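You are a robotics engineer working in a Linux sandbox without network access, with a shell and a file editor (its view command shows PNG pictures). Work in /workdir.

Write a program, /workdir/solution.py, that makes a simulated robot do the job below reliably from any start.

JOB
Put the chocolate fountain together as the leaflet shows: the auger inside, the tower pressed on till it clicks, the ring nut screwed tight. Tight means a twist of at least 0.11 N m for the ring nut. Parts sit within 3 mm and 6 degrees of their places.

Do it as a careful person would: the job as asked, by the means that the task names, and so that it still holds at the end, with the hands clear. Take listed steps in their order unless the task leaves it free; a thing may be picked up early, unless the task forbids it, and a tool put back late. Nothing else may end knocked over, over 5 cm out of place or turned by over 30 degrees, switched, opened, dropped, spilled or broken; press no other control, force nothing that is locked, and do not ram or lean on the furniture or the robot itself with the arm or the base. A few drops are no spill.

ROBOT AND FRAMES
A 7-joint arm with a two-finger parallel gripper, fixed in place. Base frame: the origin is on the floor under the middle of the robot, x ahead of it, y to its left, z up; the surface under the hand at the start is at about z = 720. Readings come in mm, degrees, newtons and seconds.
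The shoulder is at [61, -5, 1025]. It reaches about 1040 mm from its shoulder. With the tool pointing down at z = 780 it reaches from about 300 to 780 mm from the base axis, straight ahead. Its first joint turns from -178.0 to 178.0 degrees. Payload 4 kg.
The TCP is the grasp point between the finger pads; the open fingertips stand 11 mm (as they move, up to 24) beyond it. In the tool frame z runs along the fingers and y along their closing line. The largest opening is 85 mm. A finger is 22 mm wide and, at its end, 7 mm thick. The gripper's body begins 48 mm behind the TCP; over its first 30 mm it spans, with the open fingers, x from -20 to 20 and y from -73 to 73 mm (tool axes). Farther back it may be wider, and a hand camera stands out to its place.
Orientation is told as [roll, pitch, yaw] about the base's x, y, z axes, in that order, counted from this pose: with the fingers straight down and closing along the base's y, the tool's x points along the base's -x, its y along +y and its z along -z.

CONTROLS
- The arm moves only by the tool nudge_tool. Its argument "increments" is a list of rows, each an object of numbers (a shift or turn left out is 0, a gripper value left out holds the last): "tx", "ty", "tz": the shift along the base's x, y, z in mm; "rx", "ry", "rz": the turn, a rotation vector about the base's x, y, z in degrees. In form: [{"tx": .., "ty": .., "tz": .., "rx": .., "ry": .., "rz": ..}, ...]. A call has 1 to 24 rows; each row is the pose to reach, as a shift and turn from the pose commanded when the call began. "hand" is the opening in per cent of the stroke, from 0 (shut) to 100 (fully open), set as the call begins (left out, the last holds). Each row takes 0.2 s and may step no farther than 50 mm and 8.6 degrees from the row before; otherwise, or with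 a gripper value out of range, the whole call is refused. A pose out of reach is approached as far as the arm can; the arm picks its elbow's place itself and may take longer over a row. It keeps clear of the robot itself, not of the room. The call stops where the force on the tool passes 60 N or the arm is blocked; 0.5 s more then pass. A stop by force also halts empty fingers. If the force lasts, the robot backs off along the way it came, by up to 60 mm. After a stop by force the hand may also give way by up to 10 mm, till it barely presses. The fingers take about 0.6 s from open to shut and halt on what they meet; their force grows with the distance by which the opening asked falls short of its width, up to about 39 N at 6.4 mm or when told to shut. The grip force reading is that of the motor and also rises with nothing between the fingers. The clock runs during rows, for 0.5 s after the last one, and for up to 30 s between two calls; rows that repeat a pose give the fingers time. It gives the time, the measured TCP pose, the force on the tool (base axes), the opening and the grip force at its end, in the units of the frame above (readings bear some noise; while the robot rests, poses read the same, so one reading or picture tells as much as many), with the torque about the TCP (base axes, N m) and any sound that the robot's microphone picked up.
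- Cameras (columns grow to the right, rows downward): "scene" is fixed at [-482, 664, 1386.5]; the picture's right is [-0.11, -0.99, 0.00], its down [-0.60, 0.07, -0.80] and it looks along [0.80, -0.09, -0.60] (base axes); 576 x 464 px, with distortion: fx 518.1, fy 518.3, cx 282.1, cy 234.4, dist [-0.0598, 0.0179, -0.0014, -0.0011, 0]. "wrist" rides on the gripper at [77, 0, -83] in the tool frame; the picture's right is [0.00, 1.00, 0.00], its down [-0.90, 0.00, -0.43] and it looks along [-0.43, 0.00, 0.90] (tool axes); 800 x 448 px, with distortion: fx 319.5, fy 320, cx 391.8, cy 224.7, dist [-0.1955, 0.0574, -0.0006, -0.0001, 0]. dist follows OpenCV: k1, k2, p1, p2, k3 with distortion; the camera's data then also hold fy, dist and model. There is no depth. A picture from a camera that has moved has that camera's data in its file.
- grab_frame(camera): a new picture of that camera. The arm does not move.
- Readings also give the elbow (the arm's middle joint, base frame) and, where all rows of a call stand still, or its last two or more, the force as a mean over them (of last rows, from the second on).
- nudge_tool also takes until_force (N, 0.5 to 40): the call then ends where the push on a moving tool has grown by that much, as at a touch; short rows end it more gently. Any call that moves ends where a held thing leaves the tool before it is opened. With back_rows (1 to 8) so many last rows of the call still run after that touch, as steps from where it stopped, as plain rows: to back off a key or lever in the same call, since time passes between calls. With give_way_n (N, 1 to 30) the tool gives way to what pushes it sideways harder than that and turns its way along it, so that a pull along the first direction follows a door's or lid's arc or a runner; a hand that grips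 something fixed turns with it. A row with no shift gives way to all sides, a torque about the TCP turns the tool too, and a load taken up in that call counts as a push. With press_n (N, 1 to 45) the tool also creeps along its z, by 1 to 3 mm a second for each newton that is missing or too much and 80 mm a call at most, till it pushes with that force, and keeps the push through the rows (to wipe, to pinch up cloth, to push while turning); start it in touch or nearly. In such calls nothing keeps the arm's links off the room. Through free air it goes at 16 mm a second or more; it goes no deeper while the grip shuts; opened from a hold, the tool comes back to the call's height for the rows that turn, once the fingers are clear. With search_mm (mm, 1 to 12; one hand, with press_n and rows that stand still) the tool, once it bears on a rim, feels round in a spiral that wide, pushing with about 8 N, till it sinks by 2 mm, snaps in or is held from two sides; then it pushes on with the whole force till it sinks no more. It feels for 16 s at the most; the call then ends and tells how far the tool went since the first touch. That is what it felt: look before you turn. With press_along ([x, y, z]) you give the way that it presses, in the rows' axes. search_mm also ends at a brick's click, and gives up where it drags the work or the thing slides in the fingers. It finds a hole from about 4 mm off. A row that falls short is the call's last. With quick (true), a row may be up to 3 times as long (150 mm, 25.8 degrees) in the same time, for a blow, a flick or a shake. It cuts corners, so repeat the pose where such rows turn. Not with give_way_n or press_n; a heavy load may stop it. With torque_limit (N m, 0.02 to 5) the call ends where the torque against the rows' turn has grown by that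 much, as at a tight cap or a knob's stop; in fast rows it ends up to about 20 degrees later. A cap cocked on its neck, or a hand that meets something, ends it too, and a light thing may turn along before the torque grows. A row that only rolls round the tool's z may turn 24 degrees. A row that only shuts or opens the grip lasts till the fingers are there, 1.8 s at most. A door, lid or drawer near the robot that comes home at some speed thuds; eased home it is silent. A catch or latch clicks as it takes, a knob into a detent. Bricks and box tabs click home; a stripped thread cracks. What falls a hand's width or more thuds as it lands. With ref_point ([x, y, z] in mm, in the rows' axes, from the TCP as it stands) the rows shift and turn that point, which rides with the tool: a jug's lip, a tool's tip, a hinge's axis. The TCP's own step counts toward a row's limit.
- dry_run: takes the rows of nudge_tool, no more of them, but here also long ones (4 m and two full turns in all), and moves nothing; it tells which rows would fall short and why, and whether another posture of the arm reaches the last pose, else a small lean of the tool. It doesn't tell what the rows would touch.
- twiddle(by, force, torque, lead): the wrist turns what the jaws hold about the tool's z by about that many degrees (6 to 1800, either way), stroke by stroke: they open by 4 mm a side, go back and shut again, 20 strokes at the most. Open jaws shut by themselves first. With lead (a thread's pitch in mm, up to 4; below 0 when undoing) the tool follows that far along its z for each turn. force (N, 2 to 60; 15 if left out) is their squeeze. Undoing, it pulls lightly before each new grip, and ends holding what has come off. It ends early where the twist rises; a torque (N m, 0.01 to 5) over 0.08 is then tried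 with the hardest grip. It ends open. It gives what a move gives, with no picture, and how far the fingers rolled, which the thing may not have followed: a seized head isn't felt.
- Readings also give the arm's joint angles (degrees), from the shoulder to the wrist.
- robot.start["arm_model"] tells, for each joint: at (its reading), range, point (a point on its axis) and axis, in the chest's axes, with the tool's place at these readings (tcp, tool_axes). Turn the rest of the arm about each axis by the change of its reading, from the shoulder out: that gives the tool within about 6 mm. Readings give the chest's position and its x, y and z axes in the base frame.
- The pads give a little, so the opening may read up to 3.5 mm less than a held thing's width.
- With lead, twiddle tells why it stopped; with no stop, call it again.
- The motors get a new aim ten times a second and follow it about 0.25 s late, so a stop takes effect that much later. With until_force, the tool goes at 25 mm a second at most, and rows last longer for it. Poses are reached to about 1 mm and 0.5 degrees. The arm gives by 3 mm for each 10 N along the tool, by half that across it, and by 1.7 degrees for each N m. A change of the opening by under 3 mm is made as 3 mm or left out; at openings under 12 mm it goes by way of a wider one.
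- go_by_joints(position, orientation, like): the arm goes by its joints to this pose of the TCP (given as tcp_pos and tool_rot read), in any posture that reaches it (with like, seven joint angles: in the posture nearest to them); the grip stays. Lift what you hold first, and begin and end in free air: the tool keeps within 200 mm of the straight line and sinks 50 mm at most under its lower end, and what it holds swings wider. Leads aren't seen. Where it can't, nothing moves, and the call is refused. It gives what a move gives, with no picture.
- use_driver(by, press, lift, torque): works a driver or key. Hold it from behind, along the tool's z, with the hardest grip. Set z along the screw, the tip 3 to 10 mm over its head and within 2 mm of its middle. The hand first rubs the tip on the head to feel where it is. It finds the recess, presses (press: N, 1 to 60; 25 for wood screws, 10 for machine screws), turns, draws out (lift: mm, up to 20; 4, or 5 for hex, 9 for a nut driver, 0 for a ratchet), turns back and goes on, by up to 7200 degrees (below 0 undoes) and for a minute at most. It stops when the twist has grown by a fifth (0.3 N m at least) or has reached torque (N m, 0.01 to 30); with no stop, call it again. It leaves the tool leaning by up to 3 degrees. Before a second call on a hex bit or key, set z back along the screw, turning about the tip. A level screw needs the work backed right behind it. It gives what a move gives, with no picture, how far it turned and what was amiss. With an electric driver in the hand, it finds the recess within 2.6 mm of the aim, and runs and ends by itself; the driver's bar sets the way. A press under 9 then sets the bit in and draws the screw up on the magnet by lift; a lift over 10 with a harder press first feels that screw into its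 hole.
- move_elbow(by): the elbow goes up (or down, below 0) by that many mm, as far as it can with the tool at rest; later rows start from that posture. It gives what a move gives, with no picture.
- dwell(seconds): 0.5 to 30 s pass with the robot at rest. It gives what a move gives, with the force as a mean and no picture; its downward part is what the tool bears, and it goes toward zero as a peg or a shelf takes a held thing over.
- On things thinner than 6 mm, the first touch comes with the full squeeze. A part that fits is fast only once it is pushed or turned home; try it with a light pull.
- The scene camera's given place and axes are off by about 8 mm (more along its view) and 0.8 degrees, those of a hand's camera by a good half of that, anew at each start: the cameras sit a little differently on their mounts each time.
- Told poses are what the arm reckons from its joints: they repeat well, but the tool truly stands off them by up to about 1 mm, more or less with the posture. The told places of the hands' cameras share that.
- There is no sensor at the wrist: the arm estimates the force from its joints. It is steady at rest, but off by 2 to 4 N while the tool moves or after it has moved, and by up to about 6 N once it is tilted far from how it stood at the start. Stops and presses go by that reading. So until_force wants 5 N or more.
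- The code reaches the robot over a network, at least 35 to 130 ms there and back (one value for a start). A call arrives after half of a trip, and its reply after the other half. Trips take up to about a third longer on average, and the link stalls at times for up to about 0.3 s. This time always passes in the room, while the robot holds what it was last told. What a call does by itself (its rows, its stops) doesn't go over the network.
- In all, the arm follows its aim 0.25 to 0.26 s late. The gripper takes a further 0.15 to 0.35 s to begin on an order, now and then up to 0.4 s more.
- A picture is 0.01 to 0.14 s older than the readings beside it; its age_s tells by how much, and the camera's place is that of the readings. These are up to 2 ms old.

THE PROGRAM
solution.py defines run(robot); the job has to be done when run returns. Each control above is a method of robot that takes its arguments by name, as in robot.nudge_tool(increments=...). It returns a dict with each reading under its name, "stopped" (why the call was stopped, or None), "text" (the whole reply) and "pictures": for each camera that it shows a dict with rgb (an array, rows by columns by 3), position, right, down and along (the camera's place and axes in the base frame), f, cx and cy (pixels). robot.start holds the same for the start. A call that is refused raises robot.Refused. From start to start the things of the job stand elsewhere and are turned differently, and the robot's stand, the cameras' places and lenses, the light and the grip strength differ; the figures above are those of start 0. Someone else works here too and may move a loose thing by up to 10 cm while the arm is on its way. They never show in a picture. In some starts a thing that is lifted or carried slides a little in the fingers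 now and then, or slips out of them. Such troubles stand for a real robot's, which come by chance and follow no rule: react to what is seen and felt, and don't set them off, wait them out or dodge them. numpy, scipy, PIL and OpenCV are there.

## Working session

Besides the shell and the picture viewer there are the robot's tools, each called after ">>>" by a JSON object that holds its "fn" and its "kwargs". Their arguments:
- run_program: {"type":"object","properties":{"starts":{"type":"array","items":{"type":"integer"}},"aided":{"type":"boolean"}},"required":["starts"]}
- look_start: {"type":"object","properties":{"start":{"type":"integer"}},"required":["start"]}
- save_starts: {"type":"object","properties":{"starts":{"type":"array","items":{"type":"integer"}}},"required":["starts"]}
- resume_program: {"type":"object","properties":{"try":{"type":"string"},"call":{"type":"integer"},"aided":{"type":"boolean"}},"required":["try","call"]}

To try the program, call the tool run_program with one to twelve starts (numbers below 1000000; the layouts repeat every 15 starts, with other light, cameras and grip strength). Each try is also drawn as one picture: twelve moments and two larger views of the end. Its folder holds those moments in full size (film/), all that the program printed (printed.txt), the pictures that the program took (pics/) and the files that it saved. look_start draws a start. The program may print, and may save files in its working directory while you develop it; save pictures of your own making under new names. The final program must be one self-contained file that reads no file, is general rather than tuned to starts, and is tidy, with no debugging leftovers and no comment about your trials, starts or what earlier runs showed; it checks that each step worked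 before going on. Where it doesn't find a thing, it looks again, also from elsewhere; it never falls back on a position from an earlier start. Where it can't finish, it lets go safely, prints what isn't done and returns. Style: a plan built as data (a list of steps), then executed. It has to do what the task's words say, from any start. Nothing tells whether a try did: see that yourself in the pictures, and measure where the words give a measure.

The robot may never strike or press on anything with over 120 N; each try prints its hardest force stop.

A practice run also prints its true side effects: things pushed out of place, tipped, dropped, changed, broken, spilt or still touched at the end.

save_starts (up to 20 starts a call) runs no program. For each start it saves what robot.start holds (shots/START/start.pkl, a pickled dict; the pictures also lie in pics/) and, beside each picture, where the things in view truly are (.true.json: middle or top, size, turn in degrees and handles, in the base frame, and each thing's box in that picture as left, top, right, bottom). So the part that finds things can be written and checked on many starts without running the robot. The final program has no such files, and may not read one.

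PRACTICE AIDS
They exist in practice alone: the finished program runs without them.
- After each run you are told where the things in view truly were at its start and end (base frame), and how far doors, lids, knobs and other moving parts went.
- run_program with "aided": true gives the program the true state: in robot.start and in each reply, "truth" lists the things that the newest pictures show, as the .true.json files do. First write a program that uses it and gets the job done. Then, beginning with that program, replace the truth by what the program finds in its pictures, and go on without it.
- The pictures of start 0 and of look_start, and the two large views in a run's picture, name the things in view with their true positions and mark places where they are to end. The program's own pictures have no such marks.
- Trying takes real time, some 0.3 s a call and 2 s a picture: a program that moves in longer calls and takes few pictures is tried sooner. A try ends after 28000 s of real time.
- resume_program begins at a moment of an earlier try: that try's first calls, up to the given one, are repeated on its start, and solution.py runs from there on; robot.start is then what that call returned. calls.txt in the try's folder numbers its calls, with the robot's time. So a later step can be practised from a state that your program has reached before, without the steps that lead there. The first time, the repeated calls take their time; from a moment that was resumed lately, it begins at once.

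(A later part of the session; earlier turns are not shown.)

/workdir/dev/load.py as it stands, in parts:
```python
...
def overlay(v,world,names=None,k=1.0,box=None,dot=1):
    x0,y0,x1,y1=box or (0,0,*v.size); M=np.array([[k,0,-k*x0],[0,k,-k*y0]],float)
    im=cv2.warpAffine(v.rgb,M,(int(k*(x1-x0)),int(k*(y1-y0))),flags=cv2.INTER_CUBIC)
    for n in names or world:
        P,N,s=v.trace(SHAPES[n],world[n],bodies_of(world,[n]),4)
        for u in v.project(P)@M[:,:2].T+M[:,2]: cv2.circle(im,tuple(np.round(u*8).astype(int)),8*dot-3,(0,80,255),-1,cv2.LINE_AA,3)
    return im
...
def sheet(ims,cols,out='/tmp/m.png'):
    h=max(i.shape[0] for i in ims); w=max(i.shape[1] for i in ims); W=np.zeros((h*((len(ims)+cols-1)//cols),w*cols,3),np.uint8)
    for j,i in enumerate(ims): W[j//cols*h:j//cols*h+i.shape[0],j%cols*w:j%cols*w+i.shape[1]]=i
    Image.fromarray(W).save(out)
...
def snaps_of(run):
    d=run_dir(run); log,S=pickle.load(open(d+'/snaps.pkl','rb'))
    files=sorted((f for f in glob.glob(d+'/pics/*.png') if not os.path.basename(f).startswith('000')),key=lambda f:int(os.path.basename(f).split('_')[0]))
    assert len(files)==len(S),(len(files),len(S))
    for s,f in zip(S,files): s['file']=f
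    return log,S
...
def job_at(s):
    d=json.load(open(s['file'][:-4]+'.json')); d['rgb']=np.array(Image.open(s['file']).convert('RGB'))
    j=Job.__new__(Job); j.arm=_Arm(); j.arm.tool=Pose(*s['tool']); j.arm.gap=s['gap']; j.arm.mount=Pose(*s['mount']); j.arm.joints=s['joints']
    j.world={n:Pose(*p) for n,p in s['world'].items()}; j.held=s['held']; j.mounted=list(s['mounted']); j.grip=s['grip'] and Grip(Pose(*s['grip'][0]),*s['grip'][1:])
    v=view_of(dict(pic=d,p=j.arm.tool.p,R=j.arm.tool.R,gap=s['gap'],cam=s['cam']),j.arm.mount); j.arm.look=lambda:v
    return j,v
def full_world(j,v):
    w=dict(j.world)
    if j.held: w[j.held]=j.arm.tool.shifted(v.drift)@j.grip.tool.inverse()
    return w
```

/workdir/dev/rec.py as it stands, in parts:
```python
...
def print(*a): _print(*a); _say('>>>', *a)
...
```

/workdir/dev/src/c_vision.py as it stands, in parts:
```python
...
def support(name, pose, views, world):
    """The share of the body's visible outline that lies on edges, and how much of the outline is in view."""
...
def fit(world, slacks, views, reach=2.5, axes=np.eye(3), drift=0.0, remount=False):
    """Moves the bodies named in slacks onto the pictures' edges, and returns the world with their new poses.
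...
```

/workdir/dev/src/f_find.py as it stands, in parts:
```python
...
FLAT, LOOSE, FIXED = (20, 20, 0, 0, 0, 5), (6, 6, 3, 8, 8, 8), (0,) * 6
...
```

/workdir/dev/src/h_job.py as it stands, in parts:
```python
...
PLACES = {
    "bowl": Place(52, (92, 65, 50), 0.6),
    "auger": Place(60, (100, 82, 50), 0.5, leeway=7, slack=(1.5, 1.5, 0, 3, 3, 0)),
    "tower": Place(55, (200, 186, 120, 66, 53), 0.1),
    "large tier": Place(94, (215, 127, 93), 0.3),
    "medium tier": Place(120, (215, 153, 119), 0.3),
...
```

```bash
cd /workdir; cat dev/src/a_base.py dev/src/c_vision.py dev/src/e_arm.py; cat dev/load.py
```

```text
"""Assembles the chocolate fountain: bowl, auger, tower, three tiers, crown and ring nut.

Every part is a body of revolution. Its outline is fitted to the edges in the wrist camera's pictures,
on the table, in the fingers and on the fountain. Lengths are in mm, angles in degrees, forces in N.
"""
import re
from contextlib import suppress
from copy import copy
from dataclasses import dataclass, replace
from functools import lru_cache
from itertools import islice, product

import cv2
import numpy as np
from scipy.spatial import ConvexHull
from scipy.spatial.transform import Rotation


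class Trouble(Exception):
    """A step did not go as planned."""


# ---------------------------------------------------------------- geometry

EX, EY, UP = np.eye(3)


def unit(v):
    return v / (np.linalg.norm(v, axis=-1, keepdims=True) + 1e-12)


def turn(vector):
    return Rotation.from_rotvec(np.asarray(vector, float), degrees=True).as_matrix()


def turn_of(matrix):
    return Rotation.from_matrix(matrix).as_rotvec(degrees=True)


def spin(angle, axis=2):
    """The turn about one of the coordinate axes."""
    c, s = np.cos(np.radians(angle)), np.sin(np.radians(angle))
    i, j = (axis + 1) % 3, (axis + 2) % 3
    matrix = np.eye(3)
    matrix[i, i], matrix[i, j], matrix[j, i], matrix[j, j] = c, -s, s, c
    return matrix


def angle_between(a, b):
    return float(np.degrees(np.arccos(np.clip(unit(a) @ unit(b), -1, 1))))


def swing(a, b):
    """The shortest turn that takes direction a to direction b."""
    return turn(unit(np.cross(a, b)) * angle_between(a, b))


def bearing(v):
    return float(np.degrees(np.arctan2(v[1], v[0])))


def wrapped(angle):
    return (angle + 180) % 360 - 180


def grid(*axes):
    return np.stack(np.meshgrid(*axes, indexing="ij"), -1).reshape(-1, len(axes)).astype(float)


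def steps_within(reach, step):
    return np.arange(-int(reach / step), int(reach / step) + 1) * float(step)


class Pose:
    """A rigid placement. A part's pose has its origin in the middle of its foot and z along its axis."""

    def __init__(self, p=(0, 0, 0), R=None):
        self.p = np.array(p, float)
        self.R = np.eye(3) if R is None else np.array(R, float)

    def __matmul__(self, other):
        return Pose(self.p + self.R @ other.p, self.R @ other.R)

    @property
    def axis(self):
        return self.R[:, 2]

    @property
    def tilt(self):
        return angle_between(self.axis, UP)

    def inverse(self):
        return Pose(-self.p @ self.R, self.R.T)

    def outer(self, points):
        return points @ self.R.T + self.p

    def inner(self, points):
        return (points - self.p) @ self.R

    def at(self, height):
        return self.p + height * self.axis

    def shifted(self, by):
        return Pose(self.p + by, self.R)

    def turned(self, rotation, about):
        return Pose(about + rotation @ (self.p - about), rotation @ self.R)


# ---------------------------------------------------------------- pictures

def sample(image, pixels):
    """The image's values at these pixels; zero outside of it."""
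    flat = pixels.reshape(-1, 2).astype(np.float32)
    padded = np.pad(flat, ((0, 1024 - len(flat) % 1024), (0, 0))).reshape(-1, 1024, 2)
    values = cv2.remap(image, padded, None, cv2.INTER_LINEAR)
    return values.reshape((-1,) + image.shape[2:])[:len(flat)].reshape(pixels.shape[:-1] + image.shape[2:])


def doubled(normals):
    """A direction without its sign, as the vector of twice its angle."""
    return np.stack([normals[..., 0] ** 2 - normals[..., 1] ** 2, 2 * normals[..., 0] * normals[..., 1]], -1)


class View:
    """A picture, its camera, and the colours and edges in it. Covers are the parts of the hand in view."""

    def __init__(self, picture, mount=Pose(), covers=()):
        axes = np.array([picture["right"], picture["down"], picture["along"]]).T
        self.told = Pose(picture["position"], Rotation.from_matrix(axes).as_matrix())
        self.covers = list(covers)
        self.place(mount, np.zeros(3))
        self.focal, self.centre = (float(picture["f"]), float(picture["fy"])), (float(picture["cx"]), float(picture["cy"]))
        self.distortion = [float(value) for value in picture["dist"]]
        self.size = np.array(picture["rgb"].shape[1::-1])
        red, green, blue = np.moveaxis(np.log(picture["rgb"].astype(np.float32) + 20), 2, 0)
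        light = 0.35 * red + 0.5 * green + 0.15 * blue
        self.pinkness = cv2.GaussianBlur(red + blue - 2 * green, None, 1.0)
        self.green = cv2.GaussianBlur(green - red, None, 2.0) > 0.25
        self.edges = self._edges(np.dstack([light, 2.5 * (red - green), 0.8 * (green - blue)]))
        strength = np.linalg.norm(self.edges, axis=2, keepdims=True)
        self.faint = float(max(3.5 * np.percentile(strength, 35), 0.025))
        self.outline = cv2.resize(self.edges * strength / (strength ** 2 + self.faint ** 2), tuple(self.size),
                                  interpolation=cv2.INTER_AREA)

    def place(self, mount, drift):
        """Corrects the camera's told pose by how it sits on its mount, and by the arm's error at this posture."""
        self.mount, self.drift, self.camera = mount, drift, (self.told @ mount).shifted(drift)

    @staticmethod
    def _edges(channels):
        """At twice the resolution: each edge's doubled normal, as long as the edge is strong."""
        large = cv2.GaussianBlur(cv2.resize(channels, None, fx=2, fy=2, interpolation=cv2.INTER_CUBIC), None, 1.0)
        large[..., 1:] = cv2.GaussianBlur(large[..., 1:], None, 1.2)
        slopes = np.stack([cv2.Scharr(large, -1, *order, scale=1 / 16) for order in ((1, 0), (0, 1))], -1)
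        tensor = doubled(slopes).sum(2)
        return tensor / np.sqrt(np.linalg.norm(tensor, axis=2, keepdims=True) + 1e-9)

    def project(self, points, shifts=None):
        """The pixels of these points; with shifts, one set of them for each shift."""
        local = np.moveaxis(self.camera.inner(points), -1, 0)
        if shifts is not None:
            local = np.float32(local)[:, None] + np.float32(shifts @ self.camera.R).T[..., None]
        x, y = local[:2] / np.maximum(local[2], 1.0)
        k1, k2, p1, p2, k3 = self.distortion
        rr = np.minimum(x * x + y * y, 3.5)
        scale = 1 + rr * (k1 + rr * (k2 + rr * k3)) + 2 * (p1 * y + p2 * x)
        return np.stack([self.centre[0] + self.focal[0] * (x * scale + p2 * rr),
                         self.centre[1] + self.focal[1] * (y * scale + p1 * rr)], -1)

    def wiped(self, bodies):
        """A copy of the view for a rough search: its outline is softer, and blank where no part can be.

        That is on the hand, on these bodies and on anything green.
        """
        blank = self.green.astype(np.uint8)
        for shape, pose in bodies + self.covers:
            points = pose.outer(shape.skin)
            points = points[self.camera.inner(points)[:, 2] > 10]
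            if len(points):
                cv2.fillConvexPoly(blank, cv2.convexHull(self.project(points).round().astype(np.int32)), 1)
        view = self.softened(0.9, cv2.dilate(blank, np.ones((7, 7)))[..., None] == 0)
        view.covers = []
        return view

    def softened(self, blur, kept=True):
        view = copy(self)
        view.outline = cv2.GaussianBlur(self.outline * kept, None, blur)
        return view

    def sees(self, points, bodies=()):
        """Which of the points are in the picture, and hidden neither by the hand nor by the bodies."""
        pixels = self.project(points)
        seen = (pixels > 3).all(1) & (pixels < self.size - 4).all(1) & (self.camera.inner(points)[:, 2] > 20)
        for shape, pose in list(bodies) + self.covers:
            if seen.any():
                seen[seen] = ~shape.hides(pose.inner(points[seen]), pose.inner(self.camera.p))
        return seen

    def trace(self, shape, pose, bodies, pixels_apart):
        """The visible points of a body's edges, their normals in the picture, and their share of its outline."""
        eye = pose.inner(self.camera.p)
        spacing = max(pixels_apart * np.linalg.norm(eye - shape.middle) / self.focal[0], 1.0)
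        points, tangents = shape.edges(eye, spacing)
        facing = ~shape.hides(points, eye)
        points, tangents = pose.outer(points[facing]), tangents[facing] @ pose.R.T
        seen = self.sees(points, bodies)
        points, tangents = points[seen], tangents[seen]
        along = unit(self.project(points + 0.1 * tangents) - self.project(points))
        return points, np.c_[along[:, 1], -along[:, 0]], seen.sum() / max(len(seen), 1)

    def snap(self, pixels, normals, reach):
        """How far along its normal the likeliest edge lies from each pixel, and how clear that edge is."""
        offsets = steps_within(1.5 * reach + 0.5, 0.25)
        lines = pixels[:, None] + offsets[:, None] * normals[:, None]
        edges = sample(self.edges, 2 * lines + 0.5)
        length = np.linalg.norm(edges, axis=2) + 1e-9
        profile = length * np.maximum((edges * doubled(normals)[:, None]).sum(2) / length, 0) ** 3
        before, here, after = profile[:, :-2], profile[:, 1:-1], profile[:, 2:]
        clarity = np.where((here > before) & (here >= after), here ** 2 / (here ** 2 + self.faint ** 2), 0)
        best = np.arange(len(pixels)), (clarity * here ** 0.3 * np.exp(-0.5 * (offsets[1:-1] / reach) ** 2)).argmax(1)
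        vertex = (after - before)[best] / (2 * (2 * here - before - after)[best] + 1e-9)
        return offsets[1:-1][best[1]] + 0.25 * np.clip(vertex, -1, 1), clarity[best]


def bodies_of(world, without=()):
    return [(SHAPES[name], pose) for name, pose in world.items() if name not in without]


def scan(name, pose, shifts, views, world):
    """How well the pictures' edges follow the body's outline at each of these shifts from the pose."""
    total, weight = np.zeros(len(shifts)), 0.3
    for view in views:
        points, normals, share = view.trace(SHAPES[name], pose, bodies_of(world, [name]), 5)
        if share > 0.2:
            found = sample(view.outline, view.project(points, shifts)).reshape(len(shifts), -1)
            total += share * found @ np.float32(doubled(normals)).ravel() / len(points)
            weight += share
    return total / weight


def support(name, pose, views, world):
    """The share of the body's visible outline that lies on edges, and how much of the outline is in view."""
    total = weight = 0.0
    for view in views:
        points, normals, share = view.trace(SHAPES[name], pose, bodies_of(world, [name]), 3)
        if share > 0.1:
            offsets, clarity = view.snap(view.project(points), normals, 1.0)
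            total += share * np.mean(clarity * np.exp(-0.5 * (offsets / 0.8) ** 2))
            weight += share
    return total / max(weight, 1e-6), weight


def fit(world, slacks, views, reach=2.5, axes=np.eye(3), drift=0.0, remount=False):
    """Moves the bodies named in slacks onto the pictures' edges, and returns the world with their new poses.

    A slack tells how far a body may be off: three shifts along the axes, then three turns about them.
    With drift, each camera may be off by about so much too; with remount, so may their common mount.
    """
    world, names = dict(world), list(slacks)
    first_view, first_mount = 6 * len(names), 6 * len(names) + 3 * len(views)
    slack = np.r_[np.ravel([slacks[name] for name in names]), [drift] * 3 * len(views),
                  remount * np.repeat([5, 0.7], 3)] + 1e-4
    moved = np.r_[np.zeros(first_view), np.ravel([view.drift for view in views]) * (drift > 0), np.zeros(6)]
    for width in np.geomspace(reach, 0.8, 5):
        rows, misses, weights = [np.zeros((0, len(slack)))], [[]], [[]]
        for (i, name), (k, view) in product(enumerate(names), enumerate(views)):
            pose, camera = world[name], view.camera
            points, normals, share = view.trace(SHAPES[name], pose, bodies_of(world, [name]), 3)
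            if share < 0.05:
                continue
            pixels = view.project(points)
            offsets, clarity = view.snap(pixels, normals, width)
            slope = np.einsum("dpc,pc->pd", view.project(points + 0.1 * np.eye(3)[:, None]) - pixels, normals) / 0.1
            row = np.zeros((len(points), len(slack)))
            row[:, 6 * i:6 * i + 3] = slope @ axes
            row[:, 6 * i + 3:6 * i + 6] = np.radians(np.cross(points - pose.outer(SHAPES[name].middle), slope)) @ axes
            row[:, first_view + 3 * k:first_view + 3 * k + 3] = -slope
            row[:, first_mount:] = -np.c_[slope @ camera.R, np.radians(np.cross(points - camera.p, slope)) @ camera.R]
            rows.append(row)
            misses.append(offsets)
            weights.append(clarity)
        rows, misses, weights = np.vstack(rows), np.concatenate(misses), np.concatenate(weights)
        step = np.zeros(len(slack))
        for scale in np.array([1, 0.7, 0.5, 0.5]) * width:
            weighted = rows.T * (weights / (1 + ((rows @ step - misses) / scale) ** 2) ** 2)
            step = np.linalg.solve(weighted @ rows + np.diag(slack ** -2), weighted @ misses - moved * slack ** -2)
        moved += step
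        for name, change in zip(names, step[:first_view].reshape(-1, 6)):
            middle = world[name].outer(SHAPES[name].middle)
            world[name] = world[name].turned(turn(axes @ change[3:]), middle).shifted(axes @ change[:3])
        for view, change in zip(views, step[first_view:first_mount].reshape(-1, 3)):
            view.place(view.mount @ Pose(step[-6:-3], turn(step[-3:])), view.drift + change)
    return world


# ---------------------------------------------------------------- the robot's controls

class Arm:
    """The robot's controls, with their latest readings."""

    def __init__(self, robot):
        self.robot, self.mount, self.tower_clicked = robot, Pose(), False
        self._read(robot.start)

    def _read(self, reply):
        axes = Rotation.from_euler("xyz", reply["tool_rot"], degrees=True).as_matrix() @ TOOL_DOWN
        self.tool, self.joints = Pose(reply["tcp_pos"], axes), np.array(reply["joint angles"], float)
        self.gap, self.force = float(reply["finger_gap"]), np.array(reply["ft_force"], float)
        for sound in re.findall("snap|pop", str(reply.get("heard"))):
            self.tower_clicked = sound == "snap"

    def call(self, control, **arguments):
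        """Runs a control and returns why it stopped, if it did."""
        try:
            reply = getattr(self.robot, control)(**arguments)
        except self.robot.Refused as refusal:
            raise Trouble(f"{control} was refused: {refusal}")
        self._read(reply)
        return reply["stopped"]

    def look(self):
        """A wrist picture, taken at rest."""
        self.call("dwell", seconds=0.5)
        covers = [(block, self.tool) for block in fingers(round(self.gap), 2.0) + HAND_BODY[:1]]
        return View(self.robot.grab_frame(camera="wrist")["pictures"]["wrist"], self.mount, covers)

    def set_gap(self, gap):
        return self.call("nudge_tool", increments=[{}] * 4, hand=float(np.clip(gap / OPEN, 0, 1) * 100))

    def glide(self, goal, pace=15.0, **options):
        """A straight move of pace mm a row at most."""
        change = np.r_[goal.p - self.tool.p, turn_of(goal.R @ self.tool.R.T)]
        count = min(int(max(np.linalg.norm(change[:3]) / pace, np.linalg.norm(change[3:]) / 4)) + 1, 24)
        rows = [dict(zip(("tx", "ty", "tz", "rx", "ry", "rz"), map(float, change * (row + 1) / count)))
                for row in range(count)]
        return self.call("nudge_tool", increments=rows, **options)

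    def settle(self, goal, tolerance=0.35):
        """Nudges the tool until it stands at the goal; friction in the joints leaves it a little off after a move."""
        for _ in range(5):
            miss = goal.p - self.tool.p
            if np.linalg.norm(miss * [1, 1, 0.4]) < tolerance and np.linalg.norm(turn_of(goal.R @ self.tool.R.T)) < 0.4:
                break
            stopped = self.glide(goal, pace=6)
            if stopped:
                return stopped
        return None

    def ease_off(self):
        """Takes back the push that the tool still exerts downward."""
        for _ in range(4):
            if self.force[2] > 6:
                self.glide(self.tool.shifted(0.3 * self.force[2] * UP), pace=2)

    def draw_back(self, goal, pace=4.0):
        """Takes the empty hand to the goal. It goes on after stops, which come where the fingers leave something."""
        for _ in range(5):
            self.glide(goal, pace)
            if np.linalg.norm(goal.p - self.tool.p) < 2:
                break

    def swing_to(self, tool, joints):
        angles = Rotation.from_matrix(tool.R @ TOOL_DOWN).as_euler("xyz", degrees=True)
        return self.call("go_by_joints", position=tool.p.tolist(), orientation=angles.tolist(), like=joints.tolist())

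    def swing(self, posture):
        """A move by the joints, in legs that are short enough to keep to the straight way between the postures."""
        start, legs = self.joints, int(np.abs(posture - self.joints).max() / 110) + 1
        for leg in range(legs):
            joints = start + (posture - start) * (leg + 1) / legs
            stopped = self.swing_to(tool_at(joints), joints)
            if stopped:
                return stopped
        return None
import glob,pickle,sys,time
for _f in sorted(glob.glob('/workdir/dev/src/*.py')): exec(compile(open(_f).read(),_f,'exec'))
from PIL import Image
np.set_printoptions(suppress=True,precision=2,linewidth=200)
def log_of(run): return pickle.load(open(glob.glob(f'/workdir/runs/{run}*')[0]+'/log.pkl','rb'))
def view_of(l,mount=Pose()):
    tool=Pose(l['p'],l['R']); cov=[(b,tool) for b in fingers(round(l.get('gap',85)),2.0)+HAND_BODY[:1]] if l.get('cam','wrist')=='wrist' else []
    v=View(l['pic'],mount if l.get('cam','wrist')=='wrist' else Pose(),cov); v.rgb=l['pic']['rgb']; v.tool=tool; return v
def overlay(v,world,names=None,k=1.0,box=None,dot=1):
    x0,y0,x1,y1=box or (0,0,*v.size); M=np.array([[k,0,-k*x0],[0,k,-k*y0]],float)
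    im=cv2.warpAffine(v.rgb,M,(int(k*(x1-x0)),int(k*(y1-y0))),flags=cv2.INTER_CUBIC)
    for n in names or world:
        P,N,s=v.trace(SHAPES[n],world[n],bodies_of(world,[n]),4)
        for u in v.project(P)@M[:,:2].T+M[:,2]: cv2.circle(im,tuple(np.round(u*8).astype(int)),8*dot-3,(0,80,255),-1,cv2.LINE_AA,3)
    return im
def zoom(v,world,n,size=420,names=None):
    P,N,s=v.trace(SHAPES[n],world[n],[],4)
    if len(P)==0: return np.zeros((size,size,3),np.uint8)
    uv=v.project(P); c=(uv.min(0)+uv.max(0))/2; h=(uv.max(0)-uv.min(0)).max()/2+10
    im=overlay(v,world,names or [n],size/2/h,(c[0]-h,c[1]-h,c[0]+h,c[1]+h)); return cv2.resize(im,(size,size))
def sheet(ims,cols,out='/tmp/m.png'):
    h=max(i.shape[0] for i in ims); w=max(i.shape[1] for i in ims); W=np.zeros((h*((len(ims)+cols-1)//cols),w*cols,3),np.uint8)
    for j,i in enumerate(ims): W[j//cols*h:j//cols*h+i.shape[0],j%cols*w:j%cols*w+i.shape[1]]=i
    Image.fromarray(W).save(out)
TRUE={'fountain base':'base','fountain bowl':'bowl','fountain tower':'tower','chocolate fountain kit board':'board','chocolate fountain leaflet':'leaflet'}
DEBUG=False
def rec_of(run): return pickle.load(open(sorted(glob.glob(f'/workdir/runs/*{run}'))[-1]+'/rec.pkl','rb'))
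def shots_of(rec):
    out=[]; truth={}
    for i,(n,kw,r) in enumerate(rec):
        if isinstance(r,str): continue
        if 'tcp_pos' in r: last=r
        for t in r.get('truth') or []: truth[TRUE.get(t['name'],t['name'])]=t
        if n=='grab_frame':
            R=Rotation.from_euler('xyz',last['tool_rot'],degrees=True).as_matrix()@TOOL_DOWN
            out.append(dict(i=i,cam=kw['camera'],pic=r['pictures'][kw['camera']],p=np.array(last['tcp_pos']),R=R,gap=last['finger_gap'],truth=dict(truth)))
    return out
import json,os
def run_dir(run): return sorted(glob.glob(f'/workdir/runs/*{run}*' if run[0]!='s' else f'/workdir/runs/*{run}'))[-1]
def snaps_of(run):
    d=run_dir(run); log,S=pickle.load(open(d+'/snaps.pkl','rb'))
    files=sorted((f for f in glob.glob(d+'/pics/*.png') if not os.path.basename(f).startswith('000')),key=lambda f:int(os.path.basename(f).split('_')[0]))
    assert len(files)==len(S),(len(files),len(S))
    for s,f in zip(S,files): s['file']=f
    return log,S
class _Arm: pass
def job_at(s):
    d=json.load(open(s['file'][:-4]+'.json')); d['rgb']=np.array(Image.open(s['file']).convert('RGB'))
    j=Job.__new__(Job); j.arm=_Arm(); j.arm.tool=Pose(*s['tool']); j.arm.gap=s['gap']; j.arm.mount=Pose(*s['mount']); j.arm.joints=s['joints']
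    j.world={n:Pose(*p) for n,p in s['world'].items()}; j.held=s['held']; j.mounted=list(s['mounted']); j.grip=s['grip'] and Grip(Pose(*s['grip'][0]),*s['grip'][1:])
    v=view_of(dict(pic=d,p=j.arm.tool.p,R=j.arm.tool.R,gap=s['gap'],cam=s['cam']),j.arm.mount); j.arm.look=lambda:v
    return j,v
def full_world(j,v):
    w=dict(j.world)
    if j.held: w[j.held]=j.arm.tool.shifted(v.drift)@j.grip.tool.inverse()
    return w
```

```bash
cd /workdir; cat dev/src/b_shapes.py dev/src/g_grips.py
```

```text
# ---------------------------------------------------------------- the kit

TABLE_Z, BOARD_Z = 720.0, 726.0


class Round:
    """A body of revolution: its half section, the rims and walls that show as edges, and the ledges.

    A ledge is a rim that shows only from above. A bulge is a smooth corner of the section, given with its
    two neighbours; it shows only as a silhouette.
    """

    CELL, BORDER = 0.5, 30

    def __init__(self, section, rims, walls=(), ledges=(), bulges=()):
        self.section = np.array(section, float)
        self.rims, self.walls, self.ledges, self.bulges = rims, walls, ledges, bulges
        self.radius, self.height = self.section.max(0)
        self.middle = np.array([0, 0, self.height / 2])
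        self.reach = float(np.hypot(self.radius, self.height / 2))
        size = np.array([self.height + 2 * self.BORDER, self.radius + self.BORDER]) / self.CELL
        solid = np.zeros(size.astype(int) + 1, np.uint8)
        corners = np.round((self.section + [0, self.BORDER]) / self.CELL * 16).astype(np.int32)
        cv2.fillPoly(solid, [corners], 1, shift=4)
        outside = cv2.distanceTransform(1 - solid, cv2.DIST_L2, 5)
        inside = cv2.distanceTransform(solid, cv2.DIST_L2, 5)
        self.field = (outside - np.maximum(inside - 1, 0)) * self.CELL
        self.skin = self._skin()

    def _skin(self):
        points = []
        for a, b in zip(self.section, np.roll(self.section, -1, 0)):
            count = int(np.linalg.norm(b - a) / 9) + 1
            for r, z in a + (b - a) * (np.arange(count) / count)[:, None]:
                points.append(r * self._around(int(r * 0.3) + 10) + z * UP)
        return np.vstack(points)

    @staticmethod
    def _around(count):
        angles = (np.arange(count) + 0.5) * 2 * np.pi / count
        return np.c_[np.cos(angles), np.sin(angles), np.zeros(count)]

    def distance(self, points):
        """Signed distance from the surface, for points in the part's own frame."""
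        r, z = np.hypot(points[..., 0], points[..., 1]), points[..., 2]
        near_r = np.minimum(r, self.radius + self.BORDER - 1)
        near_z = np.clip(z, -self.BORDER, self.height + self.BORDER - 1)
        rows, columns = (near_z + self.BORDER) / self.CELL + 0.5, near_r / self.CELL + 0.5
        return self.field[rows.astype(int), columns.astype(int)] + np.hypot(r - near_r, z - near_z)

    def edges(self, eye, spacing):
        """Points on the rims and on the walls' outlines as seen from eye, with their tangents."""
        points, tangents = [], []
        for r, z in self.rims + [(r, z) for r, z in self.ledges if eye[2] - z > 0.35 * np.hypot(eye[0], eye[1])]:
            around = self._around(int(np.clip(2 * np.pi * r / spacing, 14, 240 / spacing)))
            points.append(r * around + z * UP)
            tangents.append(np.cross(UP, around))
        for (r0, z0), (r, z), (r1, z1) in self.bulges:
            around = self._around(int(240 / spacing))
            out, up = around @ eye - r, eye[2] - z
            around = around[(out * (z - z0) > up * (r - r0)) != (out * (z1 - z) > up * (r1 - r))]
            points.append(r * around + z * UP)
            tangents.append(np.cross(UP, around))
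        for r0, z0, r1, z1 in self.walls:
            cosine = (r0 + (r1 - r0) * (eye[2] - z0) / (z1 - z0)) / (np.hypot(eye[0], eye[1]) + 1e-6)
            count = int(abs(z1 - z0) / spacing) + 1
            for side in (-1, 1) if abs(cosine) < 0.97 else ():
                out = spin(bearing(eye) + side * np.degrees(np.arccos(cosine)))[:, 0]
                a, b = r0 * out + z0 * UP, r1 * out + z1 * UP
                points.append(a + (b - a) * ((np.arange(count) + 0.5) / count)[:, None])
                tangents.append(np.tile(unit(b - a), (count, 1)))
        return np.vstack(points), np.vstack(tangents)

    def hides(self, points, eye):
        """Which of the points this body hides from eye."""
        rays = unit(eye - points)
        nearest = ((self.middle - points) * rays).sum(1)
        crossing = np.linalg.norm(points + nearest[:, None] * rays - self.middle, axis=1) < self.reach
        hidden = np.zeros(len(points), bool)
        if crossing.any():
            depths = np.maximum(nearest[crossing, None] + steps_within(self.reach, 1.6), 1.0)
            along = points[crossing, None] + depths[..., None] * rays[crossing, None]
            hidden[crossing] = self.distance(along).min(1) < -0.3
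        return hidden


class Block:
    """A convex body between two four-cornered faces, with the lines that show on it as edges."""

    def __init__(self, near, far, lines=(), spacing=5.0):
        self.corners = np.array([near, far], float).reshape(2, 2, 2, 3)
        flat = self.corners.reshape(-1, 3)
        self.planes = np.unique(ConvexHull(flat).equations.round(5), axis=0)
        self.lines = np.array(lines, float)
        self.middle = flat.mean(0)
        self.reach = float(np.linalg.norm(flat - self.middle, axis=1).max())
        lengths = [np.linalg.norm(np.diff(self.corners, axis=k), axis=-1).max() for k in range(3)]
        shares = grid(*[np.linspace(0, 1, int(length / spacing) + 2) for length in lengths])
        shares = shares[(shares % 1 == 0).any(1)]
        self.skin = np.einsum("ni,nj,nk,ijkd->nd", *[np.c_[1 - share, share] for share in shares.T], self.corners)

    def distance(self, points):
        return (points @ self.planes[:, :3].T + self.planes[:, 3]).max(-1)

    def edges(self, eye, spacing):
        points, tangents = [], []
        for a, b in self.lines:
            count = int(np.linalg.norm(b - a) / (3 * spacing)) + 1
            points.append(a + (b - a) * ((np.arange(count) + 0.5) / count)[:, None])
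            tangents.append(np.tile(unit(b - a), (count, 1)))
        return np.vstack(points), np.vstack(tangents)

    def hides(self, points, eye):
        here = points @ self.planes[:, :3].T + self.planes[:, 3] + 0.3
        there = eye @ self.planes[:, :3].T + self.planes[:, 3] + 0.3
        crossing = here / np.where(here == there, -1e-9, here - there)
        enters = np.where(there < here, crossing, 0).max(1)
        leaves = np.where(there < here, 1, crossing).min(1)
        return np.maximum(enters, 0) < np.minimum(leaves, 1)


def face(x0, x1, y0, y1, z):
    return [(x0, y0, z), (x0, y1, z), (x1, y0, z), (x1, y1, z)]


def border(corners):
    return [(corners[i], corners[j]) for i, j in ((0, 1), (1, 3), (3, 2), (2, 0))]


def leaflet_shape():
    """A card that leans back on its stand. The origin is under the middle of its front edge."""
    def on_card(across, up):
        return up * np.sin(np.radians(30)), across, up * np.cos(np.radians(30))

    back, _, top = on_card(0, 305)
    card = [on_card(across, up) for up in (0, 305) for across in (-210, 210)]
    return Block(face(0, 193, -210, 210, 0), face(back, back + 3, -210, 210, top), border(card), 30)


def tier_shape(radius, bore):
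    collar, bend = bore + 3.75, 0.75 * radius
    section = [(bore, 13), (bore + 2, 11), (bend - 2, 8), (radius - 3, 0), (radius, 0), (radius, 2), (bend, 11),
               (collar, 17), (collar, 27), (bore, 27)]
    return Round(section, [(bore, 27), (collar, 27), (bend, 11), (radius, 2), (bore + 0.2, 13)])


BOARD_TOP = face(-150, 150, -320, 320, 0)
HOUSING = [(64, 0), (69.9, 6), (70.6, 10), (64, 44), (62.8, 49), (60.6, 52), (20.3, 52)]
TOWER_STEPS = [(25.5, 0, 6), (23.3, 6, 52), (21.3, 52, 78), (19.3, 78, 104), (17.3, 104, 126), (15.2, 126, 146)]

SHAPES = {
    "base": Round([(0, 0)] + HOUSING + [(20.3, 59.5), (19.5, 60), (3.5, 60), (3.5, 74), (0, 74)], [(20.5, 59.5)],
                  [HOUSING[2] + HOUSING[3]], bulges=[HOUSING[i - 1:i + 2] for i in (1, 3, 4, 5)]),
    "bowl": Round([(21.3, 0), (64, 0), (88, 26.5), (88, 38), (85, 38), (85, 28), (63.2, 3), (21.3, 3)],
                  [(88, 38), (84.8, 38), (84.8, 28.2), (63.2, 3), (21, 3)]),
    "auger": Round([(4, 0), (10.5, 0), (10.5, 122), (0, 122), (0, 15), (4, 15)],
                   [(6.2, 122), (10.5, 17), (10.5, 0)], [(10.6, 0, 10.6, 108)]),
    "tower": Round([(12, 8), (20.5, 6), (22, 0)] + [(r, z) for r, *ends in TOWER_STEPS for z in ends] + [(12, 146)],
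                   [(25.5, 0), (15.2, 146), (12, 146)], [(r, z0, r, z1) for r, z0, z1 in TOWER_STEPS],
                   [(r, z) for r, _, z in TOWER_STEPS[:-1]]),
    "large tier": tier_shape(66, 21.75),
    "medium tier": tier_shape(53, 19.75),
    "small tier": tier_shape(41, 17.75),
    "crown": Round([(16, 0), (27, 0), (28.5, 4), (28.5, 10), (25.5, 10), (24.5, 3), (16, 3)],
                   [(16, 3), (25.5, 10), (28.5, 10)]),
    "ring nut": Round([(16, 0), (20, 0), (20, 22), (16, 22)], [(20, 22), (16, 22), (20, 0), (16, 0)],
                      [(20, 0, 20, 22)]),
    "peg": Round([(0, 0), (10, 0), (10, 14), (0, 14)], [(10, 14)]),
    "pin": Round([(0, 0), (3, 0), (3, 12), (0, 12)], [(3, 12)]),
    "board": Block(face(-150, 150, -320, 320, -6), BOARD_TOP, border(BOARD_TOP), 100),
    "leaflet": leaflet_shape(),
}


# ---------------------------------------------------------------- ways to hold the parts

@dataclass(frozen=True)
class Grip:
    """A way to hold a part: the tool's pose in the part's frame, and the finger gaps when shut and when open."""
    tool: Pose
    width: float
    opening: float
    cost: float = 0.0


@dataclass(frozen=True)
class Hold:
    """A grip at one of its headings round a part, with the tool's pose in the room."""
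    grip: Grip
    tool: Pose
    cost: float


def grip_at(axes, in_part, in_tool, width, opening, cost):
    """The grip that brings a point of the part to a point that is given from the middle of the fingertips."""
    return Grip(Pose(in_part - axes @ (in_tool + fingertip(width) * UP), axes), width, opening, cost)


def ring_grips(width, lowest, leans, cost=0.0):
    """Grips across a ring from above, with the pads' lowest corners at the given height. The first lean is best."""
    grips = []
    for lean, (play, tightness) in product(leans, ((16, 0), (8, 6))):
        sine = np.sin(np.radians(lean))
        aside = -5 * sine - lean / 10
        height = lowest + 11 * abs(sine) + aside * sine
        grips.append(grip_at(hand_turn(0, lean), height * UP, aside * EX, width, width + play,
                             cost + tightness + 0.3 * abs(lean - leans[0])))
    return grips


def side_grips(width, height, past, leans, cost=0.0):
    """Grips across a rod at the given height, with the fingertips so far past its axis. The first lean is best."""
    return [grip_at(hand_turn(0, lean), height * UP, -past * UP, width, width + play,
                    cost + tightness + 0.3 * abs(wrapped(lean - leans[0])))
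            for lean, (play, tightness) in product(leans, ((22, 0), (12, 6)))]


def wall_grips():
    """Pinches of the bowl's wall, with the hand leaning outward and the camera to either side."""
    return [grip_at(spin(25, 1) @ hand_turn(side, 0), np.array([77.5, 0, 18]), np.zeros(3), 6.0, opening, cost)
            for side, (opening, cost) in product((90, -90), ((30, 0), (22, 6)))]


GRIPS = {
    "bowl": wall_grips(),
    "auger": ring_grips(21, 100, (0, 12, -12, 24)) + side_grips(21, 100, 7, (65, 50, 78), 20),
    "tower": side_grips(42.3, 66, 13, (68, 58, 76)) + side_grips(38.4, 91, 13, (70, 60, 80), 10),
    "large tier": ring_grips(50.6, 17.5, (50, 56)),
    "medium tier": ring_grips(46.8, 18, (15, 28, 40, 3)),
    "small tier": ring_grips(42, 18, (15, 28, 40, 3)),
    "crown": ring_grips(56.8, 1.5, (10, 22, 0, 35)) + ring_grips(56.8, 3.5, (10, 22, 0), 8),
    "ring nut": ring_grips(40, 8, (8, 0, 20, 32)) + side_grips(40, 13, 6, (70, 55), 40),
}
SHIFTING_GRIPS = {
    "tower": side_grips(42.3, 66, 13, (90, -90, 110, -110, -70)) + side_grips(46.4, 35, 13, (90, -90, 110, -110), 10),
    "auger": side_grips(21, 61, 7, (90, -90, 110, -110, -70)),
    "ring nut": ring_grips(40, 10, (-12, -25, 45)) + side_grips(40, 11, 6, (90, -90, 110, -110), 10),
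}
BACK_OFF = 55.0


def backed_off(tool, by=BACK_OFF):
    return tool.shifted(-by * tool.axis)


def strain(joints):
    """How near the arm is to its limits, or to postures in which it can't move the tool finely."""
    _, _, _, elbow, roll, bend, twist = np.abs(joints)
    return (0.5 * max(25 - elbow, 0) + 0.4 * max(25 - bend, 0) + 0.3 * max(bend - 100, 0) + 0.3 * max(elbow - 130, 0)
            + 0.05 * roll + 0.3 * max(roll - 90, 0) + 0.01 * twist + 0.2 * max(twist - 150, 0))


def hold_cost(name, grip, tool, rise, world):
    """What speaks against taking or leaving a part so, and moving it straight up by rise; None if it can't be."""
    path = [(tool, grip.width), (tool, grip.opening), (backed_off(tool, 25), grip.opening),
            (backed_off(tool), grip.opening)] + [(tool.shifted(share * rise * UP), grip.width) for share in (0.3, 0.6, 1)]
    postures = [joints_for(pose) for pose, _ in (path[0], path[3], path[-1])]
    if any(joints is None for joints in postures) or np.ptp(postures, axis=0).max() > 70:
        return None
    tips = tool.outer(hand_points(round(grip.width)))
    if tips[:, 2].min() < TABLE_Z + 0.7 or distance_of(tips, {"board": world["board"]}) < 0.7:
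        return None
    room = 12.0
    for pose, gap in path:
        room = min(room, distance_of(pose.outer(hand_points(round(gap))), world, [name, "board"], cap=room))
        if room < 2:
            return None
    return grip.cost + 0.4 * (12 - room) ** 2 + max(map(strain, postures)) + 25 * abs(tool.R[2, 1])


def holds(name, pose, grips, rise, world, step=10):
    """The ways in which the hand can be on the part at this pose, the best first."""
    found = []
    for grip, heading in product(grips, range(0, 360, step)):
        tool = pose @ Pose(R=spin(heading)) @ grip.tool
        cost = hold_cost(name, grip, tool, rise, world) if tool.axis[2] < -0.1 else None
        if cost is not None:
            found.append(Hold(grip, tool, cost))
    return sorted(found, key=lambda hold: hold.cost)
```

```bash
cd /workdir; cat dev/src/f_find.py | sed -n 1,110p; grep -n "" runs/027_start32/log.txt | sed -n 25,60p | cut -c1-200
```

```text
# ---------------------------------------------------------------- finding the kit

BASE_ON_BOARD = Pose([45, 0, 0])
PEGS_ON_BOARD = {"pin": Pose([90, -150, 0]), "peg": Pose([85, -255, 0])}
FLAT, LOOSE, FIXED = (20, 20, 0, 0, 0, 5), (6, 6, 3, 8, 8, 8), (0,) * 6
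GLIMPSED, FOUND, CLEAR = 0.35, 0.45, 0.65


def peaks(scores, places, apart, count):
    """The indices of the best scores whose places lie apart."""
    scores, found = np.array(scores, float), []
    while len(found) < count and np.isfinite(scores).any():
        found.append(int(scores.argmax()))
        scores[np.linalg.norm(places - places[found[-1]], axis=1) < apart] = -np.inf
    return found


def find_board(view):
    """The rough pose of the pink board that has the red base on it, or None."""
    xs, ys = np.arange(-500, 1000, 8), np.arange(-1000, 1000, 8)
    places, plain = grid(xs, ys, [BOARD_Z]), np.median(view.pinkness)
    red = (sample(view.pinkness, view.project(places + 26 * UP)) > plain + 0.65) & view.sees(places + 26 * UP)
    filled = cv2.GaussianBlur(red.reshape(len(xs), len(ys)).astype(np.float32), None, 5).ravel()
    pinkness = np.clip(view.pinkness, plain - 0.4, plain + 0.4)
    rim, _ = SHAPES["board"].edges(None, 6)
    shifts = grid(steps_within(30, 6), steps_within(30, 6), [0])[:, None]
    best, best_contrast = None, 0.12
    for index, heading in product([i for i in peaks(filled, places, 100, 5) if filled[i] > 0.4], range(0, 360, 3)):
        board = Pose(places[index], spin(heading)) @ BASE_ON_BOARD.inverse()
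        lines = board.outer(rim * [0.93, 0.97, 1]), board.outer(rim * [1.07, 1.03, 1])
        seen = view.sees(lines[0]) & view.sees(lines[1])
        inside, outside = (sample(pinkness, view.project(line[seen] + shifts)) for line in lines)
        contrast = (inside - outside).sum(1) / max(seen.sum(), len(rim) / 2)
        if contrast.max() > best_contrast:
            best, best_contrast = board.shifted(shifts[contrast.argmax(), 0]), contrast.max()
    return best


def square(reach, step):
    return grid(steps_within(reach, step), steps_within(reach, step), [0])


def best_of(name, poses, shifts, views, world):
    """The best match among all of these poses at all of these shifts."""
    scores = np.array([scan(name, pose, shifts, views, world) for pose in poses])
    which, shift = np.unravel_index(scores.argmax(), scores.shape)
    return poses[which].shifted(shifts[shift])


def find_fixtures(board, views):
    """The base, the board with its pegs and the leaflet, from the board's rough pose; or None."""
    base = board @ BASE_ON_BOARD
    facing = [view for view in views if view.trace(SHAPES["base"], base, [], 5)[2] > 0.4]
    for view in facing:
        view.place(view.mount, base.p - best_of("base", [base], square(60, 1.5), [view], {}).p)
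    world = fit({"base": base}, {"base": FIXED}, facing, drift=40)
    world = fit(world, {"base": FLAT}, views, drift=0.3, remount=True)
    if support("base", world["base"], views, world)[0] < FOUND:
        return None
    boards = [Pose(world["base"].p, spin(angle) @ board.R) @ BASE_ON_BOARD.inverse() for angle in steps_within(9, 0.4)]
    world["board"] = best_of("board", boards, square(2, 1), views, world)
    world = fit(world, {"base": FLAT, "board": FLAT}, views, drift=0.3, remount=True)
    return {**world, **{name: world["board"] @ place for name, place in PEGS_ON_BOARD.items()}}


def find_leaflet(views, world):
    behind = world["board"] @ Pose([250, 0, TABLE_Z - BOARD_Z])
    guess = best_of("leaflet", [behind @ Pose(R=spin(angle)) for angle in steps_within(24, 1.5)],
                    grid(steps_within(80, 3), steps_within(130, 4), [0]) @ behind.R.T, views[:2], world)
    return fit({**world, "leaflet": guess}, {"leaflet": FLAT}, views, reach=4)["leaflet"]


def rests(name):
    """The ways in which a part can rest on a level surface, with its middle over the origin, the usual ones first."""
    shape = SHAPES[name]

    def resting(axes):
        lowest = (shape.section @ [-np.hypot(*axes[2, :2]), axes[2, 2]]).min()
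        return Pose(-lowest * UP - axes @ shape.middle * [1, 1, 0], axes)

    standing, inverted = [resting(np.eye(3))], [resting(spin(180, 0))]
    if name == "tower":
        return [[resting(spin(heading) @ spin(94, 1)) for heading in range(0, 360, 5)], standing + inverted]
    if name in ("auger", "ring nut"):
        step = 6 if name == "auger" else 15
        return [standing, [resting(spin(heading) @ spin(90, 1)) for heading in range(0, 360, step)]]
    return [standing, inverted]


def grounded(places, world, ramp=20.0):
    """The places put down on the board or the table. Near the board's edge a part rests on both."""
    outside = (np.abs(world["board"].inner(places)[..., :2]) - BOARD_TOP[-1][:2]).max(-1)
    return places * [1, 1, 0] + np.interp(outside, [0, ramp], [BOARD_Z, TABLE_Z])[..., None] * UP


def cluttered_tiles(views, world):
    """Squares of the table round the board, those first in which the pictures show most that isn't known yet.

    Each comes with the three views that show it best, wiped of what is known.
    """
    tiles = world["board"].outer(grid(np.arange(-170, 340, 60), steps_within(480, 60), [0]))
    points = (tiles[:, None] + square(24, 12) + 10 * UP).reshape(-1, 3)
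    wiped = [view.wiped(bodies_of(world, ["board", "pin"])) for view in views]
    seen = np.array([view.sees(points, bodies_of(world)) for view in views]).reshape(len(views), len(tiles), -1)
    clutter = [sample(cv2.GaussianBlur(np.linalg.norm(view.outline, axis=2), None, 5), view.project(points))
               for view in wiped]
    clutter = (np.reshape(clutter, seen.shape) * seen).sum(0) / (seen.sum(0) + 0.5)
    clutter *= world["board"].inner(points)[:, 0].reshape(clutter.shape) > -160
25:[116 p21 210s]   SEAT auger ('[-0.1 -0.1  0. ] 0.4deg', '0.59') ERR [0.8 1.  0.6] tilt 0/0 ERR [1.  1.5 0.6] tilt 0/0
26:[119 p22 213s] TAKE tower cost 16 lean 18 open 64.3 [ -11.   44.    0.  107.  -22.   13. -144.]
27:[125 p23 227s]   close look [0.3 0.8 0.5] 0.4deg ERR [0.5 1.2 0.5] tilt 94/94
28:[131 p24 237s]   grip [-0.5  0.6  1.2] 0.4deg sup 0.44 at [  88.5 -190.4   61.8] tilt 94.9 ERR [ 0.7  0.1 -1. ] tilt 95/94
29:[131 p24 237s]   gap 42.4
30:[136 p25 251s] >>> press the tower on over the auger: the fountain is not where it was
31:[141 p26 256s] >>> press the tower on over the auger: the fountain is not where it was
32:[146 p27 262s] >>> press the tower on over the auger: the fountain is not where it was
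33:[151 p28 267s] >>> press the tower on over the auger: the fountain is not where it was
34:[156 p29 272s] >>> press the tower on over the auger: the fountain is not where it was
35:[161 p30 278s] >>> press the tower on over the auger: the fountain is not where it was
36:[166 p31 283s] >>> press the tower on over the auger: the fountain is not where it was
37:[167 p31 285s] PUT DOWN tower [559.9 334.7 758. ]
38:[172 p32 295s]   grip [-0.3  0.5 -0.6] 1.0deg sup 0.68 at [-51.2 272.5  62.3] tilt 93.2 ERR [-0.8  1.1  1.6] tilt 93/94
39:[174 p32 303s] nudge_tool heard None | stopped in row 8: TOUCH [559.8, 334.6, 757.0] [-0.2, 1.7, 0.0] 42.4 
40:[179 p33 313s] >>> Not done: press the tower on over the auger; make sure that the tower has clicked; slide the large tier down the tower; slide the medium tier down the tower; slide the small tier
41:[179 p33 313s] CPU 73 s
```

```bash
cd /workdir; export OMP_NUM_THREADS=1 OPENBLAS_NUM_THREADS=1; cat > /tmp/t.py <<'E'
exec(open('dev/load.py').read())
ims=[]
for run,k in (('027_start32',24),('027_start36',22),('027_start33',18),('027_start30',21)):
    log,S=snaps_of(run)
    j,v=job_at(S[k]); w=full_world(j,v)
    names=['base']+j.mounted
    print(run,j.held,j.mounted,[ (n,np.round(support(n,w[n],[v],w),2)) for n in names])
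    w2=fit(w,{'base':FIXED,**{n:np.array([1,1,.3,1,1,0])*PLACES[n].play for n in j.mounted}},[v],reach=4,drift=1.5)
    print('   after',v.drift,[ (n,np.round(support(n,w2[n],[v],w2),2)) for n in names])
    ims.append(overlay(v,w2,names+([j.held] if j.held else [])))
sheet(ims,2)
E
python3 /tmp/t.py
```

```text
027_start32 tower ['bowl', 'auger'] [('base', array([0.57, 0.17])), ('bowl', array([0.33, 0.26])), ('auger', array([0., 0.]))]
   after [-0.29 -0.04 -0.49] [('base', array([0.65, 0.17])), ('bowl', array([0.78, 0.27])), ('auger', array([0., 0.]))]
027_start36 tower ['bowl', 'auger'] [('base', array([0., 0.])), ('bowl', array([0., 0.])), ('auger', array([0., 0.]))]
   after [0. 0. 0.] [('base', array([0., 0.])), ('bowl', array([0., 0.])), ('auger', array([0., 0.]))]
027_start33 auger ['bowl'] [('base', array([0.86, 0.29])), ('bowl', array([0.58, 0.79]))]
   after [-0.07  0.14  0.1 ] [('base', array([0.83, 0.3 ])), ('bowl', array([0.89, 0.79]))]
027_start30 None ['bowl', 'auger'] [('base', array([0., 0.])), ('bowl', array([0., 0.])), ('auger', array([0., 0.]))]
   after [0. 0. 0.] [('base', array([0., 0.])), ('bowl', array([0., 0.])), ('auger', array([0., 0.]))]
```

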